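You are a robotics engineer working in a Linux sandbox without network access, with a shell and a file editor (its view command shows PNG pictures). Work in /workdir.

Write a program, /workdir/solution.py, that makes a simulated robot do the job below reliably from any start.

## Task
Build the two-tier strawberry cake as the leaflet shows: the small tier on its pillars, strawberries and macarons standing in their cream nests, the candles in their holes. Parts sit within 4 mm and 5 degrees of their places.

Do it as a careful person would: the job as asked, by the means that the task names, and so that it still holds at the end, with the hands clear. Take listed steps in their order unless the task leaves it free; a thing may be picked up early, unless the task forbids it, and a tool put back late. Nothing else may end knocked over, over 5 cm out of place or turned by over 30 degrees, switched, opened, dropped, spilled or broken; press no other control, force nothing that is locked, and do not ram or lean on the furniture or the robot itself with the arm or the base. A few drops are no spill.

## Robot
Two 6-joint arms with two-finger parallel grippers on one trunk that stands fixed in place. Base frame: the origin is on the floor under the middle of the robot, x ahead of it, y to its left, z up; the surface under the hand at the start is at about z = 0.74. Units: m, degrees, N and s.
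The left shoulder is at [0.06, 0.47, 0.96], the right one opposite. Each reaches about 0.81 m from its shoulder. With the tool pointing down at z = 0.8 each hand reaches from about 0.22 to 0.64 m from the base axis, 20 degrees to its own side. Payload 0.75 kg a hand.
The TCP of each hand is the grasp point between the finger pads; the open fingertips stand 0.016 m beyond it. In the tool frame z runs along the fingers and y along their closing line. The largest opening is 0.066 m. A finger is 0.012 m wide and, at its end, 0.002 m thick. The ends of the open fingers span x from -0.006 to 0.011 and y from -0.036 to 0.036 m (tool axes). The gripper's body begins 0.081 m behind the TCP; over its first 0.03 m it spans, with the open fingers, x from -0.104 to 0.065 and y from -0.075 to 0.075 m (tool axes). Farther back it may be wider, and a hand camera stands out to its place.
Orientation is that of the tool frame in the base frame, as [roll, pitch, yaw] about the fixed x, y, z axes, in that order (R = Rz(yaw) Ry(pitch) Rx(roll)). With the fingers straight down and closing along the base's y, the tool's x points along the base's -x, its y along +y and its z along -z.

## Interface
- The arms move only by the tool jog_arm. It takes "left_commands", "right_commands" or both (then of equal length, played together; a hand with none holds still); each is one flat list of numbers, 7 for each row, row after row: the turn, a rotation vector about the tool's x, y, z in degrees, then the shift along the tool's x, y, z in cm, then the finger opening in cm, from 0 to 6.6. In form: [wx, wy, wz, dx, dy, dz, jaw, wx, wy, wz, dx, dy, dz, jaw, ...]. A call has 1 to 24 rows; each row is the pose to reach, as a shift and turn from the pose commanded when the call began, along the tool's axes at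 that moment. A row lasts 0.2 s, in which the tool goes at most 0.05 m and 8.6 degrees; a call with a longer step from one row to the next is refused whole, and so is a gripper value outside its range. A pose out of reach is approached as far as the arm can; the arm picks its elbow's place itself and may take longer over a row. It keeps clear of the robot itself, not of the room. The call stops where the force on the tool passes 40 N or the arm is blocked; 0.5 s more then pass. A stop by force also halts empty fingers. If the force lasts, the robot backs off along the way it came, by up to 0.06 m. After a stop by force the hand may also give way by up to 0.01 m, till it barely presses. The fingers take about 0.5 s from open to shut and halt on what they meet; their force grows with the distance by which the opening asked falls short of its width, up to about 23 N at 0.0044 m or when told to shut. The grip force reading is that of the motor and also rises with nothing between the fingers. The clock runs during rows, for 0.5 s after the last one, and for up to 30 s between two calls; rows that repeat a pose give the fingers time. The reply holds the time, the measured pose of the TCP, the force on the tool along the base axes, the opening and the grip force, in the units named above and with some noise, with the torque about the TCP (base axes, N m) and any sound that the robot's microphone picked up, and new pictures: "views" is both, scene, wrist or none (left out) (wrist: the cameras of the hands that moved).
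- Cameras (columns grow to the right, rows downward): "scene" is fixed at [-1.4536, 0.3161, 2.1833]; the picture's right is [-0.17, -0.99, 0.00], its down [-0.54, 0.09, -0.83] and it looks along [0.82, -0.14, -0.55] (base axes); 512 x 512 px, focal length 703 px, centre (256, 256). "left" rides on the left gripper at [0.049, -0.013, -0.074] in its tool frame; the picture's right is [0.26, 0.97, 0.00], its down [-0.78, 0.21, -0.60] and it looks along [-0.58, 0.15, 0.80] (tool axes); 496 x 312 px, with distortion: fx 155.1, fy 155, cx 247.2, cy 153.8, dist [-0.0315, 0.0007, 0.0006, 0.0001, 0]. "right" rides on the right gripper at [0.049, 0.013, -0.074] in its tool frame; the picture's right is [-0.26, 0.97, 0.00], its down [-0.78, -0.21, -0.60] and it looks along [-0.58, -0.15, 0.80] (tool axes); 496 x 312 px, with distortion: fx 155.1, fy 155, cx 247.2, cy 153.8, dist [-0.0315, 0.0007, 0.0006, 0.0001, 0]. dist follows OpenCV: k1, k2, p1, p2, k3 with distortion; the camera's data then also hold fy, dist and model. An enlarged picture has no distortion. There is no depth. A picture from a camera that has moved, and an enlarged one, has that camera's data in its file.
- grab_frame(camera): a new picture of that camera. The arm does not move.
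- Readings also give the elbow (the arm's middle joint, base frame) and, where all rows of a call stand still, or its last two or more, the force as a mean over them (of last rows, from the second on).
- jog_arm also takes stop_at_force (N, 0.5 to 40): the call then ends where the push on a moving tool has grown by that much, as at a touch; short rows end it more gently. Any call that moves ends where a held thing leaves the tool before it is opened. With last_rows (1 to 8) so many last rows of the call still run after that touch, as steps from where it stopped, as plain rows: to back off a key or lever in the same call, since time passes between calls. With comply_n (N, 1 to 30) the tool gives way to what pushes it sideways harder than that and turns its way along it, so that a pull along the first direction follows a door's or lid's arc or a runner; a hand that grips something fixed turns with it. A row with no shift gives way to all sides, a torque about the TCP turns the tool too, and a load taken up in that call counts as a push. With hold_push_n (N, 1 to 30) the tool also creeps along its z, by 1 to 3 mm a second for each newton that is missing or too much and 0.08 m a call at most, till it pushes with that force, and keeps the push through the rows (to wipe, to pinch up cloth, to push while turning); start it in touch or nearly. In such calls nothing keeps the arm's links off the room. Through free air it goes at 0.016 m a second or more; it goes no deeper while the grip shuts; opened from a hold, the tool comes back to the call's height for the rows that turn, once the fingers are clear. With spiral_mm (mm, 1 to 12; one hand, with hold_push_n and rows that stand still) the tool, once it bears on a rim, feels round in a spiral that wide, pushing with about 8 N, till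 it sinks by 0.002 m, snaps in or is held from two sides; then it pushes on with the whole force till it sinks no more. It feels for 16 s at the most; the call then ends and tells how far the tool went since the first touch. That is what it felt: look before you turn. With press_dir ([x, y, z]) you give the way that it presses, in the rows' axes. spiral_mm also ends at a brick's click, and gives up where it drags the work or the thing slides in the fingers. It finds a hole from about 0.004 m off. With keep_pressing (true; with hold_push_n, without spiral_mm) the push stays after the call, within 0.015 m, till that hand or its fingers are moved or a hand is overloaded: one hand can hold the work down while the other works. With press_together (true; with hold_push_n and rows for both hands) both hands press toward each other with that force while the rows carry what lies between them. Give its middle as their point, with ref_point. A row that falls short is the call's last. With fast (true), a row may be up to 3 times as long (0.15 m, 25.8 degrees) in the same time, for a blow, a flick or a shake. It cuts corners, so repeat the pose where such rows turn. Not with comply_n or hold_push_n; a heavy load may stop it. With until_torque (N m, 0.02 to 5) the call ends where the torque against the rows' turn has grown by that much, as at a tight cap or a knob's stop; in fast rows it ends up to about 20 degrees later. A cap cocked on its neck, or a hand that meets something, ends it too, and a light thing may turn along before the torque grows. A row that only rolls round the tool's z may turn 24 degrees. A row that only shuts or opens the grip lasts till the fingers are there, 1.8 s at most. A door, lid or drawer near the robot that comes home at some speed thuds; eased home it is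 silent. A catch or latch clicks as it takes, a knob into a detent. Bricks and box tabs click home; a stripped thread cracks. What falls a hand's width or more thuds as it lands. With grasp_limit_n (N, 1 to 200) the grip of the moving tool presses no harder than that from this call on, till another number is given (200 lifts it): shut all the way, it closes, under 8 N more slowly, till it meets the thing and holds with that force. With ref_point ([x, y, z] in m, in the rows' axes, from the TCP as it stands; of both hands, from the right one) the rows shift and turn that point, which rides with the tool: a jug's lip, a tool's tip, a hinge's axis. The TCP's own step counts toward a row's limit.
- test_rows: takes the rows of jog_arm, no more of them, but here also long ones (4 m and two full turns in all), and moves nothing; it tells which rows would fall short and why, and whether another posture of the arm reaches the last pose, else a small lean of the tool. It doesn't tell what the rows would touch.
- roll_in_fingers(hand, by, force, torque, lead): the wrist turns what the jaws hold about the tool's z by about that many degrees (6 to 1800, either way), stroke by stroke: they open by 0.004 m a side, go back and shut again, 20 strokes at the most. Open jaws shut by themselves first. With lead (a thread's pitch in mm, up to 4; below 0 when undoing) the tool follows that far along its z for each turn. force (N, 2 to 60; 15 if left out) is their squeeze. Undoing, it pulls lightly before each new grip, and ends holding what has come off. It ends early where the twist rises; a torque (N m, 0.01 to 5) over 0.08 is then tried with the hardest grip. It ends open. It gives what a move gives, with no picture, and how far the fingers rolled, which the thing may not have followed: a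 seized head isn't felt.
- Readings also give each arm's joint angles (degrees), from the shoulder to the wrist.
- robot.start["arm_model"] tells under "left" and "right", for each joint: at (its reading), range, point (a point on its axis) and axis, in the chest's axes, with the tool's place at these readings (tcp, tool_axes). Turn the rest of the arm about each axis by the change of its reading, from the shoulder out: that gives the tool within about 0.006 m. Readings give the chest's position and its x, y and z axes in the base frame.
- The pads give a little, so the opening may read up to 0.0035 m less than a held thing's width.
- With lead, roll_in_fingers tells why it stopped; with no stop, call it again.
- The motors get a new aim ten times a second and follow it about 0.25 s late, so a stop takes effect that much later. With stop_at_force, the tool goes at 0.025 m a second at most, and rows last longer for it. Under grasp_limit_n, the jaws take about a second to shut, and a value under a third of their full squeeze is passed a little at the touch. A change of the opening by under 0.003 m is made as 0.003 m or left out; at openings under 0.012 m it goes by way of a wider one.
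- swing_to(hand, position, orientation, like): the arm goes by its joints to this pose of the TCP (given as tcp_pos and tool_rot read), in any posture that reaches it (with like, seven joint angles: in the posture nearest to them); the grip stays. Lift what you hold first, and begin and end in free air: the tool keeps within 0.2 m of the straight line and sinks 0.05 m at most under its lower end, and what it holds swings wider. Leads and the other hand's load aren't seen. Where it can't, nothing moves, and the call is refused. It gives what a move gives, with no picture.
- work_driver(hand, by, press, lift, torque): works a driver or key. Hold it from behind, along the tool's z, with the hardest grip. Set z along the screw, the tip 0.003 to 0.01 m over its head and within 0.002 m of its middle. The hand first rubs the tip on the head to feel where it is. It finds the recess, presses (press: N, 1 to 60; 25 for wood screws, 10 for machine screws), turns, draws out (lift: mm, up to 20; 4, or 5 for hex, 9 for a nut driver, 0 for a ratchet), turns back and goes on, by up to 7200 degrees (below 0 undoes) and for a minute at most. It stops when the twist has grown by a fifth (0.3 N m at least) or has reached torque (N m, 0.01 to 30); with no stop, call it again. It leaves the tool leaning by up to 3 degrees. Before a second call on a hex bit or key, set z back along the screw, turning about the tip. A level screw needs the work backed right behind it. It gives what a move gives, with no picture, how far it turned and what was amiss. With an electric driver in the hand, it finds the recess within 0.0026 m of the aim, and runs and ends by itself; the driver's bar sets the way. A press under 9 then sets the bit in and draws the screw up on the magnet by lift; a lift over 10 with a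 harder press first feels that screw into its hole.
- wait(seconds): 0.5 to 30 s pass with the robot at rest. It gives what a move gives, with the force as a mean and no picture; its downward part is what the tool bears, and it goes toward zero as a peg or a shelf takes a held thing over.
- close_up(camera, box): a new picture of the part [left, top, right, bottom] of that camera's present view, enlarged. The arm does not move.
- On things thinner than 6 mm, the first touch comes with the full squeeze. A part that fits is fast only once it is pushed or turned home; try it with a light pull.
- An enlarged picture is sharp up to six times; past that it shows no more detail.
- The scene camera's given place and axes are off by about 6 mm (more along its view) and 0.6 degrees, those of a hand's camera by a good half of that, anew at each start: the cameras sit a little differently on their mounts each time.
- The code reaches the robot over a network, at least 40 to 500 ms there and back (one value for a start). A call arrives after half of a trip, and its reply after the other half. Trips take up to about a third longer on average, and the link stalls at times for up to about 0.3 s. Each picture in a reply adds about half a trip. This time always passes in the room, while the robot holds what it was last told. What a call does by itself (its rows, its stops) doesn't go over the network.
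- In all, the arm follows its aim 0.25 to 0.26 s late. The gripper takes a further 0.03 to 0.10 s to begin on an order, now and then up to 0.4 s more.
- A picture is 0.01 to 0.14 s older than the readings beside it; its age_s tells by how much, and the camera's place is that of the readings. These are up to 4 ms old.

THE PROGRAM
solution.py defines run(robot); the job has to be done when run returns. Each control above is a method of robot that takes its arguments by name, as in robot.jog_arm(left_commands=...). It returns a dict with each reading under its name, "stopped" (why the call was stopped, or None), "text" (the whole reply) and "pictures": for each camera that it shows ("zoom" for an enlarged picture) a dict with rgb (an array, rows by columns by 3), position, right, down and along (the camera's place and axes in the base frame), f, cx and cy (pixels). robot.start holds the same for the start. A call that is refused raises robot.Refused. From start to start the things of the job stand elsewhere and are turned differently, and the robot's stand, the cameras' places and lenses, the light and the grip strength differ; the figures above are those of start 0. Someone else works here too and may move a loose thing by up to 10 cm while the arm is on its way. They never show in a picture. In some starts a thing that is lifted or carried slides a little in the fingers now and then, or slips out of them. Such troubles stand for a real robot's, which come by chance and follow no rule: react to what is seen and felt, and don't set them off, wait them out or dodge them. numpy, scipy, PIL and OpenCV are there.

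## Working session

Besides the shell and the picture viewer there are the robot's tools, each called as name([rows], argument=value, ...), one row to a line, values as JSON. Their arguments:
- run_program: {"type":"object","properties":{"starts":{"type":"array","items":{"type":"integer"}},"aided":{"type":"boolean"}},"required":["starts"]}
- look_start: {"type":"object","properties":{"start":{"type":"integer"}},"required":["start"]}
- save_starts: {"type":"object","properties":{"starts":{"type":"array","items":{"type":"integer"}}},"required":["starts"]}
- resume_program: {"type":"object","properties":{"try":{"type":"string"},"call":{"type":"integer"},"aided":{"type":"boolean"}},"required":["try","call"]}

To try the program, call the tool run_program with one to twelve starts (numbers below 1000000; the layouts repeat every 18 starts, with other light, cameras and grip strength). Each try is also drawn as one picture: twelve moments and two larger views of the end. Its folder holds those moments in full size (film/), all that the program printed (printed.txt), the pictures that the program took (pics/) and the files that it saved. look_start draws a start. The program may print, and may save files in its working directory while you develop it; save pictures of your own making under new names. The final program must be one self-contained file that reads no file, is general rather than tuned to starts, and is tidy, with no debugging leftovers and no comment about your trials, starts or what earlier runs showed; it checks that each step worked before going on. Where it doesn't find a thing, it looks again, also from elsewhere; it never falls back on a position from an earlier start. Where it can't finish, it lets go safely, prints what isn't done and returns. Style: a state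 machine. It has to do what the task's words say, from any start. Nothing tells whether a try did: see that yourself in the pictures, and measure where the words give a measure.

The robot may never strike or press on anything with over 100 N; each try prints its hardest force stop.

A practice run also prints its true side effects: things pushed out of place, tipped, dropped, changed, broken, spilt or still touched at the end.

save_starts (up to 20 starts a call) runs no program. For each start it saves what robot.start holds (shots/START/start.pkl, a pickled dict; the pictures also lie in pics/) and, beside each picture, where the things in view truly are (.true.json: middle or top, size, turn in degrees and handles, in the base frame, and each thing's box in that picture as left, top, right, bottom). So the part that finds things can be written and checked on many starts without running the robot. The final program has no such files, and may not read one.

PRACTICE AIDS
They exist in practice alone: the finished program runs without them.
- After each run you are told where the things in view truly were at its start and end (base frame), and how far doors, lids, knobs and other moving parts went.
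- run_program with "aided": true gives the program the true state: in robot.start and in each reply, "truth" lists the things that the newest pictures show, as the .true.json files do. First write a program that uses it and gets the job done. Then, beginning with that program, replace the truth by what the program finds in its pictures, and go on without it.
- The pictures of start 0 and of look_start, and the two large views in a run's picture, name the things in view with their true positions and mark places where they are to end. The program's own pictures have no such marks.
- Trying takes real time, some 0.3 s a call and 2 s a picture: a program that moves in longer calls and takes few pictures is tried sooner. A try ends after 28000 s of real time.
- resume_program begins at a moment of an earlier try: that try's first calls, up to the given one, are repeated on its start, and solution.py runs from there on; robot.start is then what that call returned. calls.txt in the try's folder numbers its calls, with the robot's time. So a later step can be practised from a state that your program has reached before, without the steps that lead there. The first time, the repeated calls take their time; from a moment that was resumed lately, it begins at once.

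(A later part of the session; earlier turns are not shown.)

```bash
cd /workdir; cat src/50_*.py src/55_*.py
```

```text
# ---------------------------------------------------------------------------
# Calibration: the large tier is the target that both hands' cameras measure
# ---------------------------------------------------------------------------

def cake_template(yaw, scale, cell):
    half = int(0.13 / cell)
    template = np.zeros((2 * half + 1,) * 2, np.float32)
    corners = np.array([[1, 1, 0], [1, -1, 0], [-1, -1, 0], [-1, 1, 0]]) * [0.0133, 0.0151, 0]

    def cells(frame, points):
        return np.round((apply(turn(2, yaw) @ frame, points)[..., :2] * scale / cell + half) * 16).astype(np.int32)

    cv2.fillPoly(template, [cells(np.eye(4), 0.116 * circle(60))], -1, shift=4)
    cv2.fillPoly(template, [cells(np.eye(4), 0.107 * circle(60))], 1, shift=4)
    cv2.polylines(template, [*cells(ROUND_NESTS, 0.018 * circle(24)), *cells(SQUARE_NESTS, corners)], True, -2, 3,
                  shift=4)
    return template / np.float32(scale ** 2)


def spot_cake(view, near, span, yaws):
    """A rough pose of the large tier from one view, even by an arm that isn't calibrated yet."""
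    cell, level = 0.002, TABLE + CAKE_HEIGHT
    line = np.arange(-span - 0.13, span + 0.13, cell)
    x, y = np.meshgrid(near[0] + line, near[1] + line)
    pink, shown = view.read(Tones.icing, np.stack([x, y, 0 * x + level], -1))
    pink, best = np.float32((pink - 0.5) * shown), (-np.inf,)
    for yaw, scale in zip(*combinations(yaws, (0.92, 1, 1.08))):
        template = cake_template(yaw, scale, cell)
        _, score, _, corner = cv2.minMaxLoc(cv2.matchTemplate(pink, template, cv2.TM_CCORR))
        best = max(best, (score, yaw, scale, *line[np.add(corner, len(template) // 2)]))
    _, yaw, scale, dx, dy = best
    eye = place_of(view.camera)
    return shift(eye + (np.array([near[0] + dx, near[1] + dy, level]) - eye) / scale) @ turn(2, yaw)


def fit_cake(view, guess):
    fit = Fit(LARGE_TIER, guess, [view], freedom=(10, 10, 10, 5, 5, 5), reach=7, slop=(0.15, 0.05), frame=guess)
    return fit if fit.support > 0.45 and fit.matched.sum() > 60 else None


def balance_white(view, cake):
    """Make the cream look white to this camera."""
    rings = apply(cake @ ROUND_NESTS, 0.018 * circle(24) + 5 * MM * Z).reshape(-1, 3)
    pixels, _ = view.project(rings)
    colours = view.sample(view.rgb, pixels)[view.sample(view.clear, pixels) > 0]
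    if len(colours) > 20:
        view.arm.white = view.arm.white * np.median(colours, 0)


class Calibration:
    """Finds the offsets of the joints, the cameras' true mounts and the pose of the large tier."""

    def __init__(self, arms):
        self.arms, self.sightings = arms, []

    def add(self, view, fit):
        spread = fit.covariance + np.diag([0.4, 0.4, 0.4, 0.15, 0.15, 0.15]) ** 2
        self.sightings.append((view.arm, view.read_q, invert(view.camera) @ fit.pose,
                               np.linalg.inv(np.linalg.cholesky(spread))))

    def solve(self, cake):
        """Returns the cake's pose and each sighting's misfit in standard deviations."""
        owner, read_q, seen, whiten = (np.array(column) for column in zip(*self.sightings))
        expected = np.concatenate([[1.2, 0.3, 0.3, 3, 3, 3, 4, 4, 4, 0.4, 0.4, 0.4]] * 2 + [[200, 200, 1, 20]])

        def cake_at(x):
            return shift([*(place_of(cake)[:2] + x[24:26] * MM), TABLE + CAKE_HEIGHT + x[26] * MM]) @ turn(
                2, heading(cake[:3, 0]) + x[27])

        def misfits(x):
            cameras = np.zeros_like(seen)
            for arm, own in zip(self.arms, x[:24].reshape(2, 12)):
                cameras[owner == arm] = (arm.forward(read_q[owner == arm] + own[:6])
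                                         @ shift(own[6:9] * MM) @ arm.stated_mount @ nudge([0, 0, 0, *own[9:]]))
            return (whiten @ as_nudge(invert(cameras @ seen) @ cake_at(x))[..., None])[..., 0]

        x = np.zeros(28)
        for scale in (30, 5, 2):
            x = least_squares(lambda x: np.concatenate([misfits(x).ravel(), x / expected]), x, loss='cauchy',
                              f_scale=scale, x_scale=np.minimum(expected, 3), max_nfev=25).x
        for arm, own in zip(self.arms, x[:24].reshape(2, 12)):
            arm.offsets = own[:6]
            arm.mount = shift(own[6:9] * MM) @ arm.stated_mount @ nudge([0, 0, 0, *own[9:]])
        return cake_at(x), norm(misfits(x)) / np.sqrt(6)


def find_cake(world, arm):
    """Look from high up, at one stretch of the table after another, till the large tier shows."""
    for x, y in ((0.48, 0), (0.55, 0.1), (0.4, -0.1), (0.6, -0.15), (0.4, 0.25), (0.48, 0)):
        target = np.array([x, y, TABLE + CAKE_HEIGHT])
        world.post(arm, target, (0.3, 0.36), lambda q, side: norm(q - PARK) / 300 - side[:, 2])
        view = arm.look_at(target, 0.22)
        brightest = view.rgb.min(-1) > np.percentile(view.rgb.min(-1), 99)
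        arm.white = arm.white * np.median(view.rgb[brightest], 0)
        guess = spot_cake(arm.look_at(target, 0.22), target, 0.2, np.arange(-45, 45, 5))
        view = arm.look_at(place_of(guess), 0.13)
        fit = fit_cake(view, spot_cake(view, place_of(guess), 0.03, np.arange(-45, 45, 4)))
        if fit:
            balance_white(view, fit.pose)
            return fit.pose
    raise Trouble('the large tier is nowhere to be seen')


def calibrate(world, count=10):
    """Each camera measures the large tier from postures as unlike each other as can be. Returns its pose."""
    calibration = Calibration(world.arms)
    for arm in world.arms:
        arm.renew_aim()
    for arm in world.arms:
        world.travel(world.other(arm), PARK)
        cake, visited, seen = find_cake(world, arm), [], 0

        def likeness(q, side):
            gaps = [norm((q - old) * [1, 1.5, 1.5, 1, 1.3, 0.7]) for old in visited or [q + 1]]
            return 3 * np.maximum(np.abs(q[:, [3, 5]]) - [70, 100], 0).sum(1) - np.min(gaps, 0) + 0.2 * norm(q - arm.q)

        while seen < count:
            if len(visited) > 2 * count:
                raise Trouble(f'the {arm.name} camera could not be calibrated')
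            world.post(arm, place_of(cake), (0.19, 0.33), likeness, lowest=42)
            visited.append(arm.q)
            view = arm.look_at(place_of(cake), 0.125)
            fit = fit_cake(view, spot_cake(view, place_of(cake), 0.06, heading(cake[:3, 0]) + np.arange(-8, 9, 4)))
            if fit:
                calibration.add(view, fit)
                seen += 1
                if seen in (4, count):
                    cake, misfits = calibration.solve(cake)
                    note('cal', np.percentile(misfits, [50, 100]))
    return cake
# ---------------------------------------------------------------------------
# What is known of the table, and how to move and look without touching it
# ---------------------------------------------------------------------------

GRID_CELL = 0.01
GRID = np.stack(np.meshgrid(np.arange(0.1, 0.95, GRID_CELL), np.arange(-0.75, 0.755, GRID_CELL),
                            TABLE + np.arange(0, 0.3, GRID_CELL), indexing='ij'), -1)
TALLEST = 0.16          # space that has not been seen counts as filled to this height
FAR = 0.05              # greater clearances are all alike
SEATED = {PILLAR: (3.2, 4), STRAWBERRY: (3.0, 9), MACARON: (3.0, 6), SMALL_TIER: (3.8, 3), CANDLE: (3.0, 5)}   # mm, degrees


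class Thing:
    def __init__(self, shape, pose, at_home=False):
        self.shape, self.pose, self.at_home = shape, pose, at_home
        self.seat = None
        self.measured = False                   # its pose is sure enough for a grip

    def rides_on(self, tier):
        return bool(self.seat and self.seat.tier) and (self.seat.tier is tier or self.seat.tier.rides_on(tier))

    @property
    def middle(self):
        return apply(self.pose, [self.shape.middle])[0]

    def distance(self, points):
        return self.shape.distance((points - place_of(self.pose)) @ self.pose[:3, :3])


class Seat:
    """A place for a part: on a tier, or on the table on the way there. depth: how far the part sinks into it."""

    def __init__(self, shape, tier, local, depth):
        self.shape, self.tier, self.local, self.depth = shape, tier, local, depth
        self.part = None                        # the part that sits in it as it should
        self.setbacks = 0

    @property
    def pose(self):
        return self.tier.pose @ self.local if self.tier else self.local

    @property
    def entry(self):
        """Where the part's lowest point enters."""
        skin = apply(self.pose, self.shape.skin)
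        return np.append(skin.mean(0)[:2], skin[:, 2].min() + self.depth)

    def fits(self, T):
        """Whether a part at that pose sits as it should."""
        off, lean = SEATED[self.shape]
        miss = (apply(T, [self.shape.middle]) - apply(self.pose, [self.shape.middle]))[0]
        return norm(miss) < off * MM and 90 - abs(90 - angle_between(axis_of(T), axis_of(self.pose))) < lean


def unseat(part):
    if part.seat and part.seat.part is part:
        part.seat.part = None
    part.seat = None


def body_spheres(arm, q, opening=None):
    """Spheres [..., n, 4] that fill the forearm, the hand and what it holds; with an opening, the empty hand."""
    frames, own = arm.links(q), np.vstack([FINGERS, HAND])
    if opening is None:
        opening = max(arm.width, arm.jaw) if arm.held else arm.jaw
        if arm.held:
            own = np.vstack([own, as_spheres(apply(arm.grip, arm.held.shape.skin), MM)])
    spread = np.outer(np.sign(own[:, 1]) * (np.arange(len(own)) < len(FINGERS)), Y)
    hand = apply(frames[-1], own[:, :3] + np.multiply.outer(opening, spread) / 2)
    centres = np.concatenate([apply(frames[2], np.outer(np.linspace(0, 0.26, 7), Z)), hand], -2)
    radii = np.broadcast_to(np.append(np.full(7, 0.04), own[:, 3]), centres.shape[:-1])
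    return np.concatenate([centres, radii[..., None]], -1)


class World:
    def __init__(self, robot):
        self.arms = Arm(robot, 'left'), Arm(robot, 'right')
        self.things = [Thing(block, np.eye(4)) for block in ROBOT_BODY]
        self.cake = self.small_tier = None
        self.cake_origin = None                 # where the large tier stood before the robot moved it
        self.racks, self.boards, self.seats = [], [], []
        self.phantoms = []                      # places where a closer look did not find the part that was thought to be there
        self.failures = []                      # tool poses at which something went wrong
        self.random = np.random.default_rng(0)
        self.set_clutter(GRID[..., 2] < TABLE + TALLEST)

    def other(self, arm):
        return self.arms[arm is self.arms[0]]

    def ground(self, point):
        """The height of the table or of the board under a point."""
        return TABLE + BOARD_HEIGHT * any(board.distance(np.append(point[:2], TABLE + 0.004)) < 0 for board in self.boards)

    def parts(self, shape):
        return [thing for thing in self.things if thing.shape is shape]

    def missing(self, shape):
        return shape.count - len(self.parts(shape))

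    def bad_luck(self, tools):
        """How often something went wrong at about each of these tool poses."""
        gaps = [as_nudge(invert(tool) @ tools) for tool in self.failures]
        return sum((norm(gap[:, :3]) < 25) & (norm(gap[:, 3:]) < 20) for gap in gaps)

    def forget(self, part):
        self.things.remove(part)
        unseat(part)

    def stack(self, tier):
        return [tier] + [thing for thing in self.things if thing.rides_on(tier)]

    def move(self, tier, pose):
        """Note a tier's new pose; what stands on it has moved along."""
        change = pose @ invert(tier.pose)
        for thing in self.stack(tier)[1:]:
            thing.pose = change @ thing.pose
        tier.pose = pose

    @contextmanager
    def supposing(self, tier, pose):
        before = {thing: thing.pose for thing in self.stack(tier)}
        self.move(tier, pose)
        try:
            yield
        finally:
            for thing in before:
                thing.pose = before[thing]

    def look(self, arm, target, radius):
        """A picture of a place, with the other hand masked."""
        view, other = arm.look_at(target, radius), self.other(arm)
        body = HAND[:, None, :3] + HAND[:, None, 3:] * np.vstack([np.eye(3), -np.eye(3)])
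        for points in (*finger_points(other.width), body.reshape(-1, 3)):
            view.hide(apply(other.tool, points))
        return view

    def masked(self, view, subject, on=None):
        """A copy of a view with the things masked that may hide a subject or be taken for it, but for the tier it is on."""
        view, eye = copy.copy(view), place_of(view.camera)
        depth = norm(subject.middle - eye) + (0 if isinstance(subject.shape, Part) else subject.shape.radius)
        for thing in self.things:
            movable = isinstance(thing.shape, Part) or thing is self.small_tier
            hides = norm(thing.middle - eye) < depth or thing.shape is subject.shape
            if movable and hides and thing is not subject and thing is not on:
                view.hide(apply(thing.pose, thing.shape.skin))
        return view

    def set_clutter(self, filled):
        self.clutter = (ndimage.distance_transform_edt(~filled) - ndimage.distance_transform_edt(filled)) * GRID_CELL

    def clutter_clearance(self, spheres):
        cells = np.moveaxis(spheres[..., :3] - GRID[0, 0, 0], -1, 0) / GRID_CELL
        return (ndimage.map_coordinates(self.clutter, cells, order=1, mode='nearest') - spheres[..., 3]).min(-1)

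    def clearance(self, spheres, ignore=()):
        """From the table and the known things."""
        points, radii = spheres[..., :3], spheres[..., 3]
        gaps = np.minimum(points[..., 2] - TABLE - radii, FAR)
        for thing in self.things:
            if thing not in ignore and all(arm.held is not thing for arm in self.arms):
                near = norm(points - thing.middle) - radii < thing.shape.size + FAR
                gaps[near] = np.minimum(gaps[near], thing.distance(points[near]) - radii[near])
        return gaps.min(-1)

    def room(self, arm, q, opening=None):
        """An arm's clearances [4, ...]: from known things, clutter, the other arm, and what may have been moved."""
        spheres, other = body_spheres(arm, q, opening), self.other(arm)
        return np.array([self.clearance(spheres), self.clutter_clearance(spheres),
                         spheres_apart(spheres, body_spheres(other, other.q)) - 0.03,
                         (spheres[..., 2] - spheres[..., 3]).min(-1) - TABLE - 0.045])

    def apart(self, arm, q, postures):
        """Which of an arm's postures q leave room for the other arm in all of its postures."""
        spheres = body_spheres(self.other(arm), np.array(postures)).reshape(-1, 4)
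        return spheres_apart(body_spheres(arm, q), spheres) > 0.055

    def make_way(self, arm, postures):
        other = self.other(arm)
        if not self.apart(other, other.q, postures):
            self.travel(other, PARK)

    def travel(self, arm, goal, jaw=None):
        """Go to joint angles through free air. The fingers close before they set out, and open once they are there."""
        arm.jaw = min(arm.jaw, jaw or OPEN)
        if not arm.aim_known:
            arm.renew_aim()
        if np.abs(goal - arm.q).max() > 1.5:
            for q in self.route(arm, arm.q, goal)[1:]:
                arm.swing(q)
        if jaw and abs(jaw - arm.width) > 0.003:
            arm.set_jaw(jaw)

    def route(self, arm, start, goal):
        """Straight in joint space, or by way of higher postures where something is in between."""
        def raised(q, by):
            return np.clip(q + by * np.array([0, -1, 0.3, 0, 0.7, 0]), JOINT_LOW + 3, JOINT_HIGH - 3)

        routes = [[start, goal]]
        for by in (10, 22, 40):
            routes += [[start, raised((start + goal) / 2, by), goal], [start, raised(start, by), raised(goal, by), goal]]
        routes += [[start, raised(start, 25), PARK, raised(goal, 25), goal], [start, PARK, goal]]
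        routes += [[start, raised((start + goal) / 2 + self.random.normal(0, 25, 6), 20), goal] for _ in range(20)]
        ends = self.room(arm, np.array([start, goal]))
        best = (-np.inf, None)
        for route in routes:
            way = np.vstack([np.linspace(a, b, int(np.abs(b - a).max() / 2.5) + 3) for a, b in zip(route, route[1:])])
            run = np.append(0, np.cumsum(norm(np.diff(place_of(arm.forward(way)), axis=0))))
            wanted = np.minimum(np.minimum(ends[:, :1] + 0.15 * run, ends[:, 1:] + 0.15 * (run[-1] - run)), 0.028)
            room = self.room(arm, way)
            touches = np.any(room[:2].min(1) < np.minimum(ends[:2].min(1) - 0.002, 0.008))
            spare = ((room - wanted).min(1) * [1, 1, 1, 0.4]).min() - touches
            best = max(best, (spare, route), key=lambda option: option[0])
            if spare > -0.003:
                break
        if best[0] < -0.02:
            raise Trouble(f'no free way for the {arm.name} arm')
        return best[1]

    def post(self, arm, points, distances, cost, lowest=20, ignore=(), allowed=None):
        """Take the camera to where it sees some points past its open fingers, at the least cost(q, direction)."""
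        def spread(low, high):
            return self.random.uniform(low, high, 9000)

        points = np.atleast_2d(points)
        target = points.mean(0)
        towards = turn(2, spread(0, 360)) @ turn(1, np.degrees(np.arccos(spread(np.sin(np.radians(lowest)), 1))))
        cameras = (shift(target) @ towards @ shift(np.outer(spread(*distances), Z)) @ turn(0, 180)
                   @ turn(2, spread(0, 360)) @ turn(1, spread(-28, 28)) @ turn(0, -spread(17, 31)))
        q = arm.solve(cameras @ invert(arm.mount))
        window = View({'rgb': np.zeros((300, 450, 3)), 'f': 150, 'cx': 225, 'cy': 150}, arm, OPEN)
        in_view = window.shows(apply(window.camera @ invert(cameras), points)).all(1)
        q, eyes = (a[arm.within_limits(q, slack=-4) & in_view] for a in (q, place_of(cameras)))
        order = np.argsort(cost(q, unit(eyes - target)))
        for batch in np.array_split(order, len(order) // 40 + 1):
            rays = unit(eyes[batch, None] - points)[:, :, None] * np.linspace(0.02, 0.15, 14)[:, None]
            sight = (points[:, None] + rays).reshape(len(batch), -1, 3)
            good = ((self.room(arm, q[batch], OPEN).min(0) > 0.02)
                    & (self.clearance(as_spheres(sight), ignore) > 0.004))
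            if allowed:
                good &= allowed(q[batch], sight)
            if good.any():
                return self.travel(arm, q[batch[np.argmax(good)]], OPEN)
        raise Trouble(f'the {arm.name} camera has no place to look from')


def spheres_apart(these, those):
    these, those = these[..., these.reshape(-1, *these.shape[-2:])[0, :, 3] > 0.009, :], those[those[:, 3] > 0.009]
    return (norm(these[..., None, :3] - those[:, :3]) - these[..., None, 3] - those[:, 3]).min((-1, -2))
```

```bash
cd /workdir; cat src/60_*.py src/65_*.py
```

```text
# ---------------------------------------------------------------------------
# Finding things in pictures
# ---------------------------------------------------------------------------

def directions(spacing):
    """Unit vectors all around, about that many degrees apart."""
    tilts = np.linspace(0, 180, int(180 / spacing) + 1)
    return np.vstack([np.sin(tilt) * circle(int(np.sin(tilt) * 360 / spacing) + 1) + np.cos(tilt) * Z
                      for tilt in np.radians(tilts)])


def likely_poses(shape, views, low, high, axes, cell):
    """Poses in a box, best first, at which the shape is filled with its colour and the space around it is not."""
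    points = lattice(low - shape.size / 2 * np.array([1, 1, 0]), high + shape.size / 2, cell).astype(np.float32)
    colour = vote(views, shape.materials[0], points)
    radius, z = shape.pieces[0].T
    centre = (z[0] + z[-1]) / 2 * Z
    rings = [(np.interp(level, z, radius), level * Z - centre) for level in np.linspace(z[0], z[-1], 9)[1:-1]]
    core = np.vstack([max(r - 0.003, 0.001) * circle(4, 40 * k) + at for k, (r, at) in enumerate(rings)])
    halo = np.vstack([(r + 0.009) * circle(4, 40 * k) + at for k, (r, at) in enumerate(rings)])
    promise = colour - 0.5 * ndimage.uniform_filter(colour, int((4 * radius.max() + 0.02) / cell))
    promise *= np.all((points >= low) & (points <= high), -1)
    seeds = np.argsort(-promise, axis=None)[:min(np.sum(promise > 0.25), 4000)]
    seeds = np.column_stack(np.unravel_index(seeds, promise.shape))
    frames = frame_along(axes)

    def mean_colour(offsets):
        cells = np.clip(seeds[:, None] + np.round(offsets / cell).astype(int), 0, np.array(colour.shape) - 1)
        return colour[cells[..., 0], cells[..., 1], cells[..., 2]].mean(1)

    scores = np.array([mean_colour(apply(T, core)) - 0.6 * mean_colour(apply(T, halo)) for T in frames])
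    order = np.argsort(-scores.max(0))[:np.sum(scores.max(0) > 0.2)]
    return shift(points[tuple(seeds[order].T)]) @ frames[scores.argmax(0)[order]] @ shift(-centre)


def best_views(views, shape, T, count=6):
    shown = [view for view in views if view.shows(apply(T, shape.skin)).mean() > 0.5]
    return sorted(shown, key=lambda view: norm(place_of(view.camera) - place_of(T)) / view.f)[:count]


def fit_at_home(shape, guess, views, reach=6.0):
    """Fit a part that stands as parts do at the start: in its rack, or upright on the table or the board."""
    return Fit(shape, guess, views, (5, 5, 0.7, 1, 1, 10), reach, floor=TABLE + (shape.rack.top if shape.rack else 0))


def fit_anyhow(world, shape, guess, views):
    """The part near a guess and how well it fits: at home if that explains the pictures about as well."""
    views, middle = best_views(views, shape, guess), apply(guess, [shape.middle])[0]
    core = np.mean(shape.pieces[0][[0, -1], 1]) * Z
    turns = turn(0, [0] if shape.flips else [0, 180])
    if shape is STRAWBERRY:
        turns = invert(pose(guess[:3, :3])) @ turn(2, np.arange(0, 360, 60)) @ turn(1, 100)
    fits = [Fit(shape, start, views, (6, 6, 6, 25, 25, 25), reach=6) for start in guess @ shift(core) @ turns @ shift(-core)]
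    loose = max(fits, key=lambda fit: fit.support)
    height = shape.home if shape.rack else world.ground(middle)
    home = fit_at_home(shape, shift([*middle[:2], height]) @ turn(2, heading(axis_of(loose.pose))) @ turn(1, shape.tilt), views)
    if home.support + 0.06 > loose.support:
        return Thing(shape, home.pose, at_home=True), home.support + 0.06
    return Thing(shape, loose.pose), loose.support


def find_parts(world, shape, views, low, high, count):
    """Up to count parts in a box that aren't known yet, the surest first."""
    def is_new(poses):
        spheres = as_spheres(apply(poses, [shape.middle]))
        letdowns = np.sum(norm(spheres[..., :3] - np.reshape(world.phantoms, (-1, 3))) < 0.015, -1)
        return ((world.clearance(spheres, ignore=world.racks) > 0.4 * min(shape.pieces[0][:, 0].max(), 0.01))
                & (world.clutter_clearance(spheres) > -0.012) & (letdowns < 2))

    axes = np.vstack([Z, directions(14 if shape.size > 0.03 else 40)])
    poses = likely_poses(shape, views, low, high, axes, 0.005 if norm(high - low) > 0.5 else 0.004)
    poses, found = poses[is_new(poses)], []
    while len(poses) and len(found) < 2 * count + 2:
        thing, support = fit_anyhow(world, shape, poses[0], views)
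        found.append((support * is_new(thing.pose[None])[0], thing))
        middles = apply(poses, [shape.middle])[:, 0]
        poses = poses[(Thing(shape, poses[0]).distance(middles) > 0.012) & (thing.distance(middles) > 0.012)]
    parts = []
    for support, thing in sorted(found, key=lambda entry: -entry[0]):
        if support > 0.55 and all(other.distance(thing.middle) > 0.004 for other in parts):
            parts.append(thing)
    return parts[:count]


def find_small_tier(world, views):
    """Its pose on the table."""
    poses = likely_poses(SMALL_TIER, views, np.array([0.2, -0.56, 0.775]), np.array([0.8, 0.56, 0.785]), Z[None], 0.008)
    places = place_of(poses[world.cake.distance(place_of(poses)) > 0.05])
    for _ in range(4):
        if len(places):
            fit = fit_small_tier(shift([*places[0, :2], TABLE - SMALL_TIER.foot]), views)
            if fit.support > 0.5:
                return fit.pose
            places = places[norm(places - places[0]) > 0.03]
    raise Trouble('the small tier is nowhere to be seen')


def fit_small_tier(guess, views):
    """The dark holes and the pale handles tell how it is turned; then its edges are fitted."""
    views = best_views(views, SMALL_TIER, guess)
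    guess = Fit(SMALL_TIER, guess, views, (8, 8, 1, 0.01, 0.01, 0.01), reach=8).pose
    poses = guess @ turn(2, np.arange(0, 360, 3))
    handles = np.array([[x, y, z] for x, z in ((81, -25), (-81, -25), (73, -48), (-73, -48)) for y in (-9, 0, 9)]) * MM
    score = (vote(views, Tones.hole, apply(poses, place_of(CANDLE_HOLES) - MM * Z)).mean(1)
             + vote(views, Tones.white, apply(poses, handles)).mean(1))
    return Fit(SMALL_TIER, poses[np.argmax(score)], views, (4, 4, 1, 0.3, 0.3, 5), reach=3)


def find_boards(views, cake):
    """The white board that the strawberries came on: the largest white patch that wood surrounds."""
    cell = 0.005
    points = lattice((0.2, -0.6, TABLE + BOARD_HEIGHT), (0.8, 0.6, TABLE + BOARD_HEIGHT), cell)[:, :, 0]
    white = (vote(views, Tones.white, points) + vote(views, Tones.berry, points) > 0.6) & (cake.distance(points) > 0.015)
    labels, count = ndimage.label(ndimage.binary_opening(white, np.ones((7, 7))))
    boards = []
    for patch in (labels == k + 1 for k in range(count)):
        border = ndimage.binary_dilation(patch, iterations=4) & ~ndimage.binary_dilation(patch, iterations=2)
        if patch.sum() * cell ** 2 > 0.012 and np.mean(vote(views, Tones.wood, points[border]) > 0.4) > 0.65:
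            centre, size, yaw = cv2.minAreaRect(np.float32(points[patch][:, :2]))
            half = np.array(size) / 2 / MM + 4
            boards.append(Thing(Block((*-half, 0), (*half, BOARD_HEIGHT / MM)), shift([*centre, TABLE]) @ turn(2, yaw)))
    return boards


def carve_clutter(views, things):
    """Space is free where a camera saw the table or a known thing through it. The rest is jars and the like."""
    free = GRID[..., 2] > TABLE + TALLEST
    for view in views:
        tones = Tones(view.rgb)
        known = np.any([view.cover(apply(thing.pose, thing.shape.skin)) for thing in things], 0)
        ours = np.max([tones.white(), tones.icing(), tones.berry(), tones.macaron(), tones.candle()], 0)
        explained = ndimage.uniform_filter(np.float32(tones.wood() + known * ours > 0.5), 5)
        seen_through, shown = view.read_image(explained, GRID)
        free |= shown & (seen_through > 0.8)
    standing = ~free & (np.cumsum(~free, 2) > 0.6 * np.arange(1, free.shape[2] + 1))
    heights = ndimage.grey_opening((standing * (GRID[..., 2] - TABLE + GRID_CELL / 2)).max(2), 3)
    return GRID[..., 2] - TABLE < np.where(heights > 0.05, ndimage.grey_dilation(heights, 3), -1)[..., None]
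# ---------------------------------------------------------------------------
# Looking round the table and over the cake
# ---------------------------------------------------------------------------

PARTS = STRAWBERRY, MACARON, CANDLE, PILLAR
BENCH = np.array([[0.2, -0.56, 0.745], [0.8, 0.56, 0.81]])
SURVEY = [(0.33, 0.05, 60), (0.62, 0.08, 120), (0.7, 0.25, 170), (0.68, 0.48, 200), (0.45, 0.5, 250), (0.45, 0.28, 0),
          (0.3, 0.35, 300), (0.55, 0.35, 110)]      # x, y and the bearing of the camera, for the left arm


class Astray(Trouble):
    """A thing is not where it was believed to be."""

    def __init__(self, thing):
        super().__init__(f'the {thing.shape.name} is not where it was')
        self.thing = thing


def nearest_arm(world, point):
    """The nearest arm whose hand is free."""
    return min(world.arms, key=lambda arm: (arm.held is not None, norm(point - arm.shoulder)))


def wide_views(world, arm, target, direction):
    world.travel(world.other(arm), PARK)
    world.post(arm, target, (0.3, 0.38), lambda q, side: norm(side - direction) + norm(q - PARK) / 400, lowest=35,
               ignore=world.things)
    return [arm.look((0, 0, 260, 164)), arm.look((236, 0, 496, 164))]


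def survey(world, veer):
    """Pictures of the whole table, from bearings turned by veer. Finds the small tier and what stands in the way."""
    views = []
    for arm in world.arms[::-1]:
        for x, y, bearing in SURVEY:
            mirror = np.array([1, arm.side, 1])
            views += wide_views(world, arm, mirror * [x, y, TABLE], mirror * unit(circle(1, bearing + veer)[0] + 1.5 * Z))
    if world.small_tier is None:
        world.small_tier = Thing(SMALL_TIER, find_small_tier(world, views))
        world.things.append(world.small_tier)
    if not world.boards:
        world.boards = find_boards(views, world.cake)
        world.things += world.boards
    inner = (np.abs(GRID[:, :, 0, 0] - 0.44) < 0.2) & (np.abs(GRID[:, :, 0, 1]) < 0.43)
    for attempt in range(5):
        filled = carve_clutter(views, world.things[len(ROBOT_BODY):])
        for tier in (world.cake, world.small_tier):
            filled &= norm((GRID - tier.middle)[..., :2]) > tier.shape.radius + 0.015
        labels, count = ndimage.label(filled.any(2) & inner)
        if count == 0 or attempt == 4:
            break
        spot = GRID[:, :, 0][labels == 1 + attempt % count].mean(0)
        views += wide_views(world, nearest_arm(world, spot), spot, unit(circle(1, 180 + 100 * attempt)[0] + 2 * Z))
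    world.set_clutter(filled)
    note('views', views)
    return views


def add_part(world, part):
    """Note a part that was found, with the rack or the seat that it stands in."""
    note('found', part)
    world.things.append(part)
    part.measured = part.at_home and bool(part.shape.rack)
    if part.measured and all(norm((rack.middle - part.middle)[:2]) > 0.015 for rack in world.racks):
        world.racks.append(Thing(part.shape.rack, shift([*part.middle[:2], TABLE])))
        world.things.append(world.racks[-1])
    for seat in world.seats:
        if seat.shape is part.shape and not seat.part and Thing(seat.shape, seat.pose).distance(part.middle) < 0:
            part.seat, seat.part = seat, part if seat.fits(part.pose) else None


def lookouts(world, arm, target, radius, count, ignore=(), lowest=20):
    """Takes a camera to one side of a place after another, as unlike each other as the arm can manage."""
    points, sides = target + np.vstack([0 * Z, np.clip(radius - 0.04, 0, 0.08) * circle(4)]), [Z]

    def cost(q, side):
        apart = np.minimum(angle_between(side[:, None], np.array(sides)).min(1), 60)
        return norm(q - arm.q) / 400 + np.abs(side[:, 2] - 0.55) / 2 - apart / 40

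    world.travel(world.other(arm), PARK)
    for _ in range(count):
        world.post(arm, points, (0.13 + radius, 0.2 + radius), cost, lowest, ignore)
        sides.append(unit(place_of(arm.tool @ arm.mount) - target))
        yield arm


def close_views(world, target, radius, count, ignore=(), lowest=20):
    arm = nearest_arm(world, target)
    return [world.look(arm, target, radius) for _ in lookouts(world, arm, target, radius, count, ignore, lowest)]


def seek_parts(world, shapes, near, span):
    """Look for missing parts within span of a point; returns the ones found."""
    if span < 0.05:
        views = close_views(world, near, span + shapes[0].size, 3, ignore=world.racks)
    else:
        views = close_views(world, near, span + 0.02, 4, ignore=world.things, lowest=42)
    tops = [place_of(tier.pose)[2] for tier in (world.cake, world.small_tier) if tier.distance(near) < span]
    low, high = np.append(near[:2] - span, TABLE + 0.004), np.append(near[:2] + span, max([TABLE + 0.025, *tops]) + 0.045)
    note('views', views)
    found = []
    for shape in shapes:
        for part in find_parts(world, shape, views, low, high, 1 if span < 0.05 else world.missing(shape)):
            add_part(world, part)
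            found.append(part)
    return found


def anchor(world, arm, tier, point):
    """The correction of a hand's pose that makes its camera see a tier, about a point, where it is known to be."""
    for _ in range(2):
        view = world.masked(world.look(arm, (point + place_of(tier.pose)) / 2, 0.075), tier)
        fit = Fit(tier.shape, tier.pose, [view], (2, 2, 1.5, 0.4, 0.4, 0.6), reach=4, slop=(0.05, 0.02), frame=tier.pose)
        note('anchor ' + arm.name, fit, tier.pose)
        if fit.shown.sum() < 25:
            return np.eye(4)
        if fit.support > 0.45:
            return tier.pose @ invert(fit.pose)
    raise Astray(tier)


def anchored_view(world, arm, seat, thing):
    """A picture of a thing in or over a seat, with the camera's pose as seen from the seat's tier."""
    view = world.look(arm, thing.middle, thing.shape.size + 0.014)
    view.camera = anchor(world, arm, seat.tier, seat.entry) @ view.camera
    return view


def locate_cake(world):
    """Measure the large tier anew; returns how far it is from where it was believed to be."""
    cake, before = world.cake, place_of(world.cake.pose)
    for arm in lookouts(world, nearest_arm(world, before), before, 0.13, 4, ignore=world.things, lowest=60):
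        view = world.look(arm, before, 0.14)
        fit = fit_cake(world.masked(view, cake), cake.pose)
        if not fit:
            yaws = heading(cake.pose[:3, 0]) + np.arange(-44, 45, 4)
            guess = spot_cake(world.look(arm, before, 0.24), before, 0.12, yaws)
            with world.supposing(cake, guess):
                fit = fit_cake(world.masked(world.look(arm, place_of(guess), 0.14), cake), guess)
        if fit:
            note('cake', fit, cake.pose)
            world.move(cake, shift([*place_of(fit.pose)[:2], before[2]]) @ turn(2, heading(fit.pose[:3, 0])))
            return place_of(cake.pose) - before
    raise Trouble('the large tier cannot be made out')


def locate_small_tier(world):
    """Measure the small tier on the table anew: where it is believed to be, or farther and farther round there."""
    tier = world.small_tier
    guess, views = shift([*tier.middle[:2], TABLE - SMALL_TIER.foot]) @ turn(2, heading(tier.pose[:3, 0])), []
    for radius, count in ((0.1, 2), (0.18, 3), (0.2, 3)):
        views += close_views(world, place_of(guess), radius, count, ignore=world.things, lowest=50)
        fit = fit_small_tier(guess, views)
        note('small', fit, guess)
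        if fit.support > 0.65 and norm(place_of(fit.pose) - place_of(guess)) < 0.03:
            unseat(tier)
            tier.pose = fit.pose
            return
        if len(views) > 2:
            guess = find_small_tier(world, views)
    raise Trouble('the small tier cannot be made out')


def fit_in_seat(world, part, views):
    seat = part.seat
    views = [world.masked(view, part, seat.tier) for view in views]
    if part is world.small_tier:
        return Fit(part.shape, part.pose, views, (4, 4, 6, 2, 2, 3), reach=8, slop=(0.3, 0.1))
    return Fit(part.shape, seat.pose, views, (4, 4, 4, 6, 6, 6), reach=5, floor=seat.entry[2] + MM, slop=(0.3, 0.1))


def check_seat(world, part, views):
    """Judge a part in its seat by some views; in doubt, by more from other sides. Returns whether it sits well."""
    seat, fit = part.seat, views and fit_in_seat(world, part, views)
    note('seat', fit, seat.pose)
    if not (fit and fit.support > 0.55 and seat.fits(fit.pose)):
        arm = nearest_arm(world, part.middle)
        sides = lookouts(world, arm, part.middle + 0.01 * Z, part.shape.size, 3, ignore=(part, seat.tier), lowest=25)
        fit = fit_in_seat(world, part, [anchored_view(world, arm, seat, part) for _ in sides])
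        note('seat again', fit, seat.pose)
    if fit.support < 0.5:
        raise Astray(part)
    seat.part = part if seat.fits(fit.pose) else None
    if part is world.small_tier or not seat.part:
        world.move(part, fit.pose)
    return bool(seat.part)


def inspect_cake(world):
    """Look the cake over from all sides and judge every part on it."""
    cake, views = world.cake, []
    tiers = [tier for tier in (cake, world.small_tier) if tier is cake or tier.seat]
    for arm in world.arms:
        for _ in lookouts(world, arm, place_of(cake.pose) + 0.03 * Z, 0.11, 2, ignore=world.things, lowest=30):
            for tier in tiers:
                view = world.look(arm, place_of(tier.pose) + 0.02 * Z, tier.shape.radius)
                view.camera = anchor(world, arm, tier, place_of(tier.pose)) @ view.camera
                views.append((tier, view))
    for part in world.stack(cake)[1:]:
        if part.shape is not PILLAR or len(tiers) == 1:
            check_seat(world, part, best_views([view for tier, view in views if tier is part.seat.tier], part.shape, part.pose))
```

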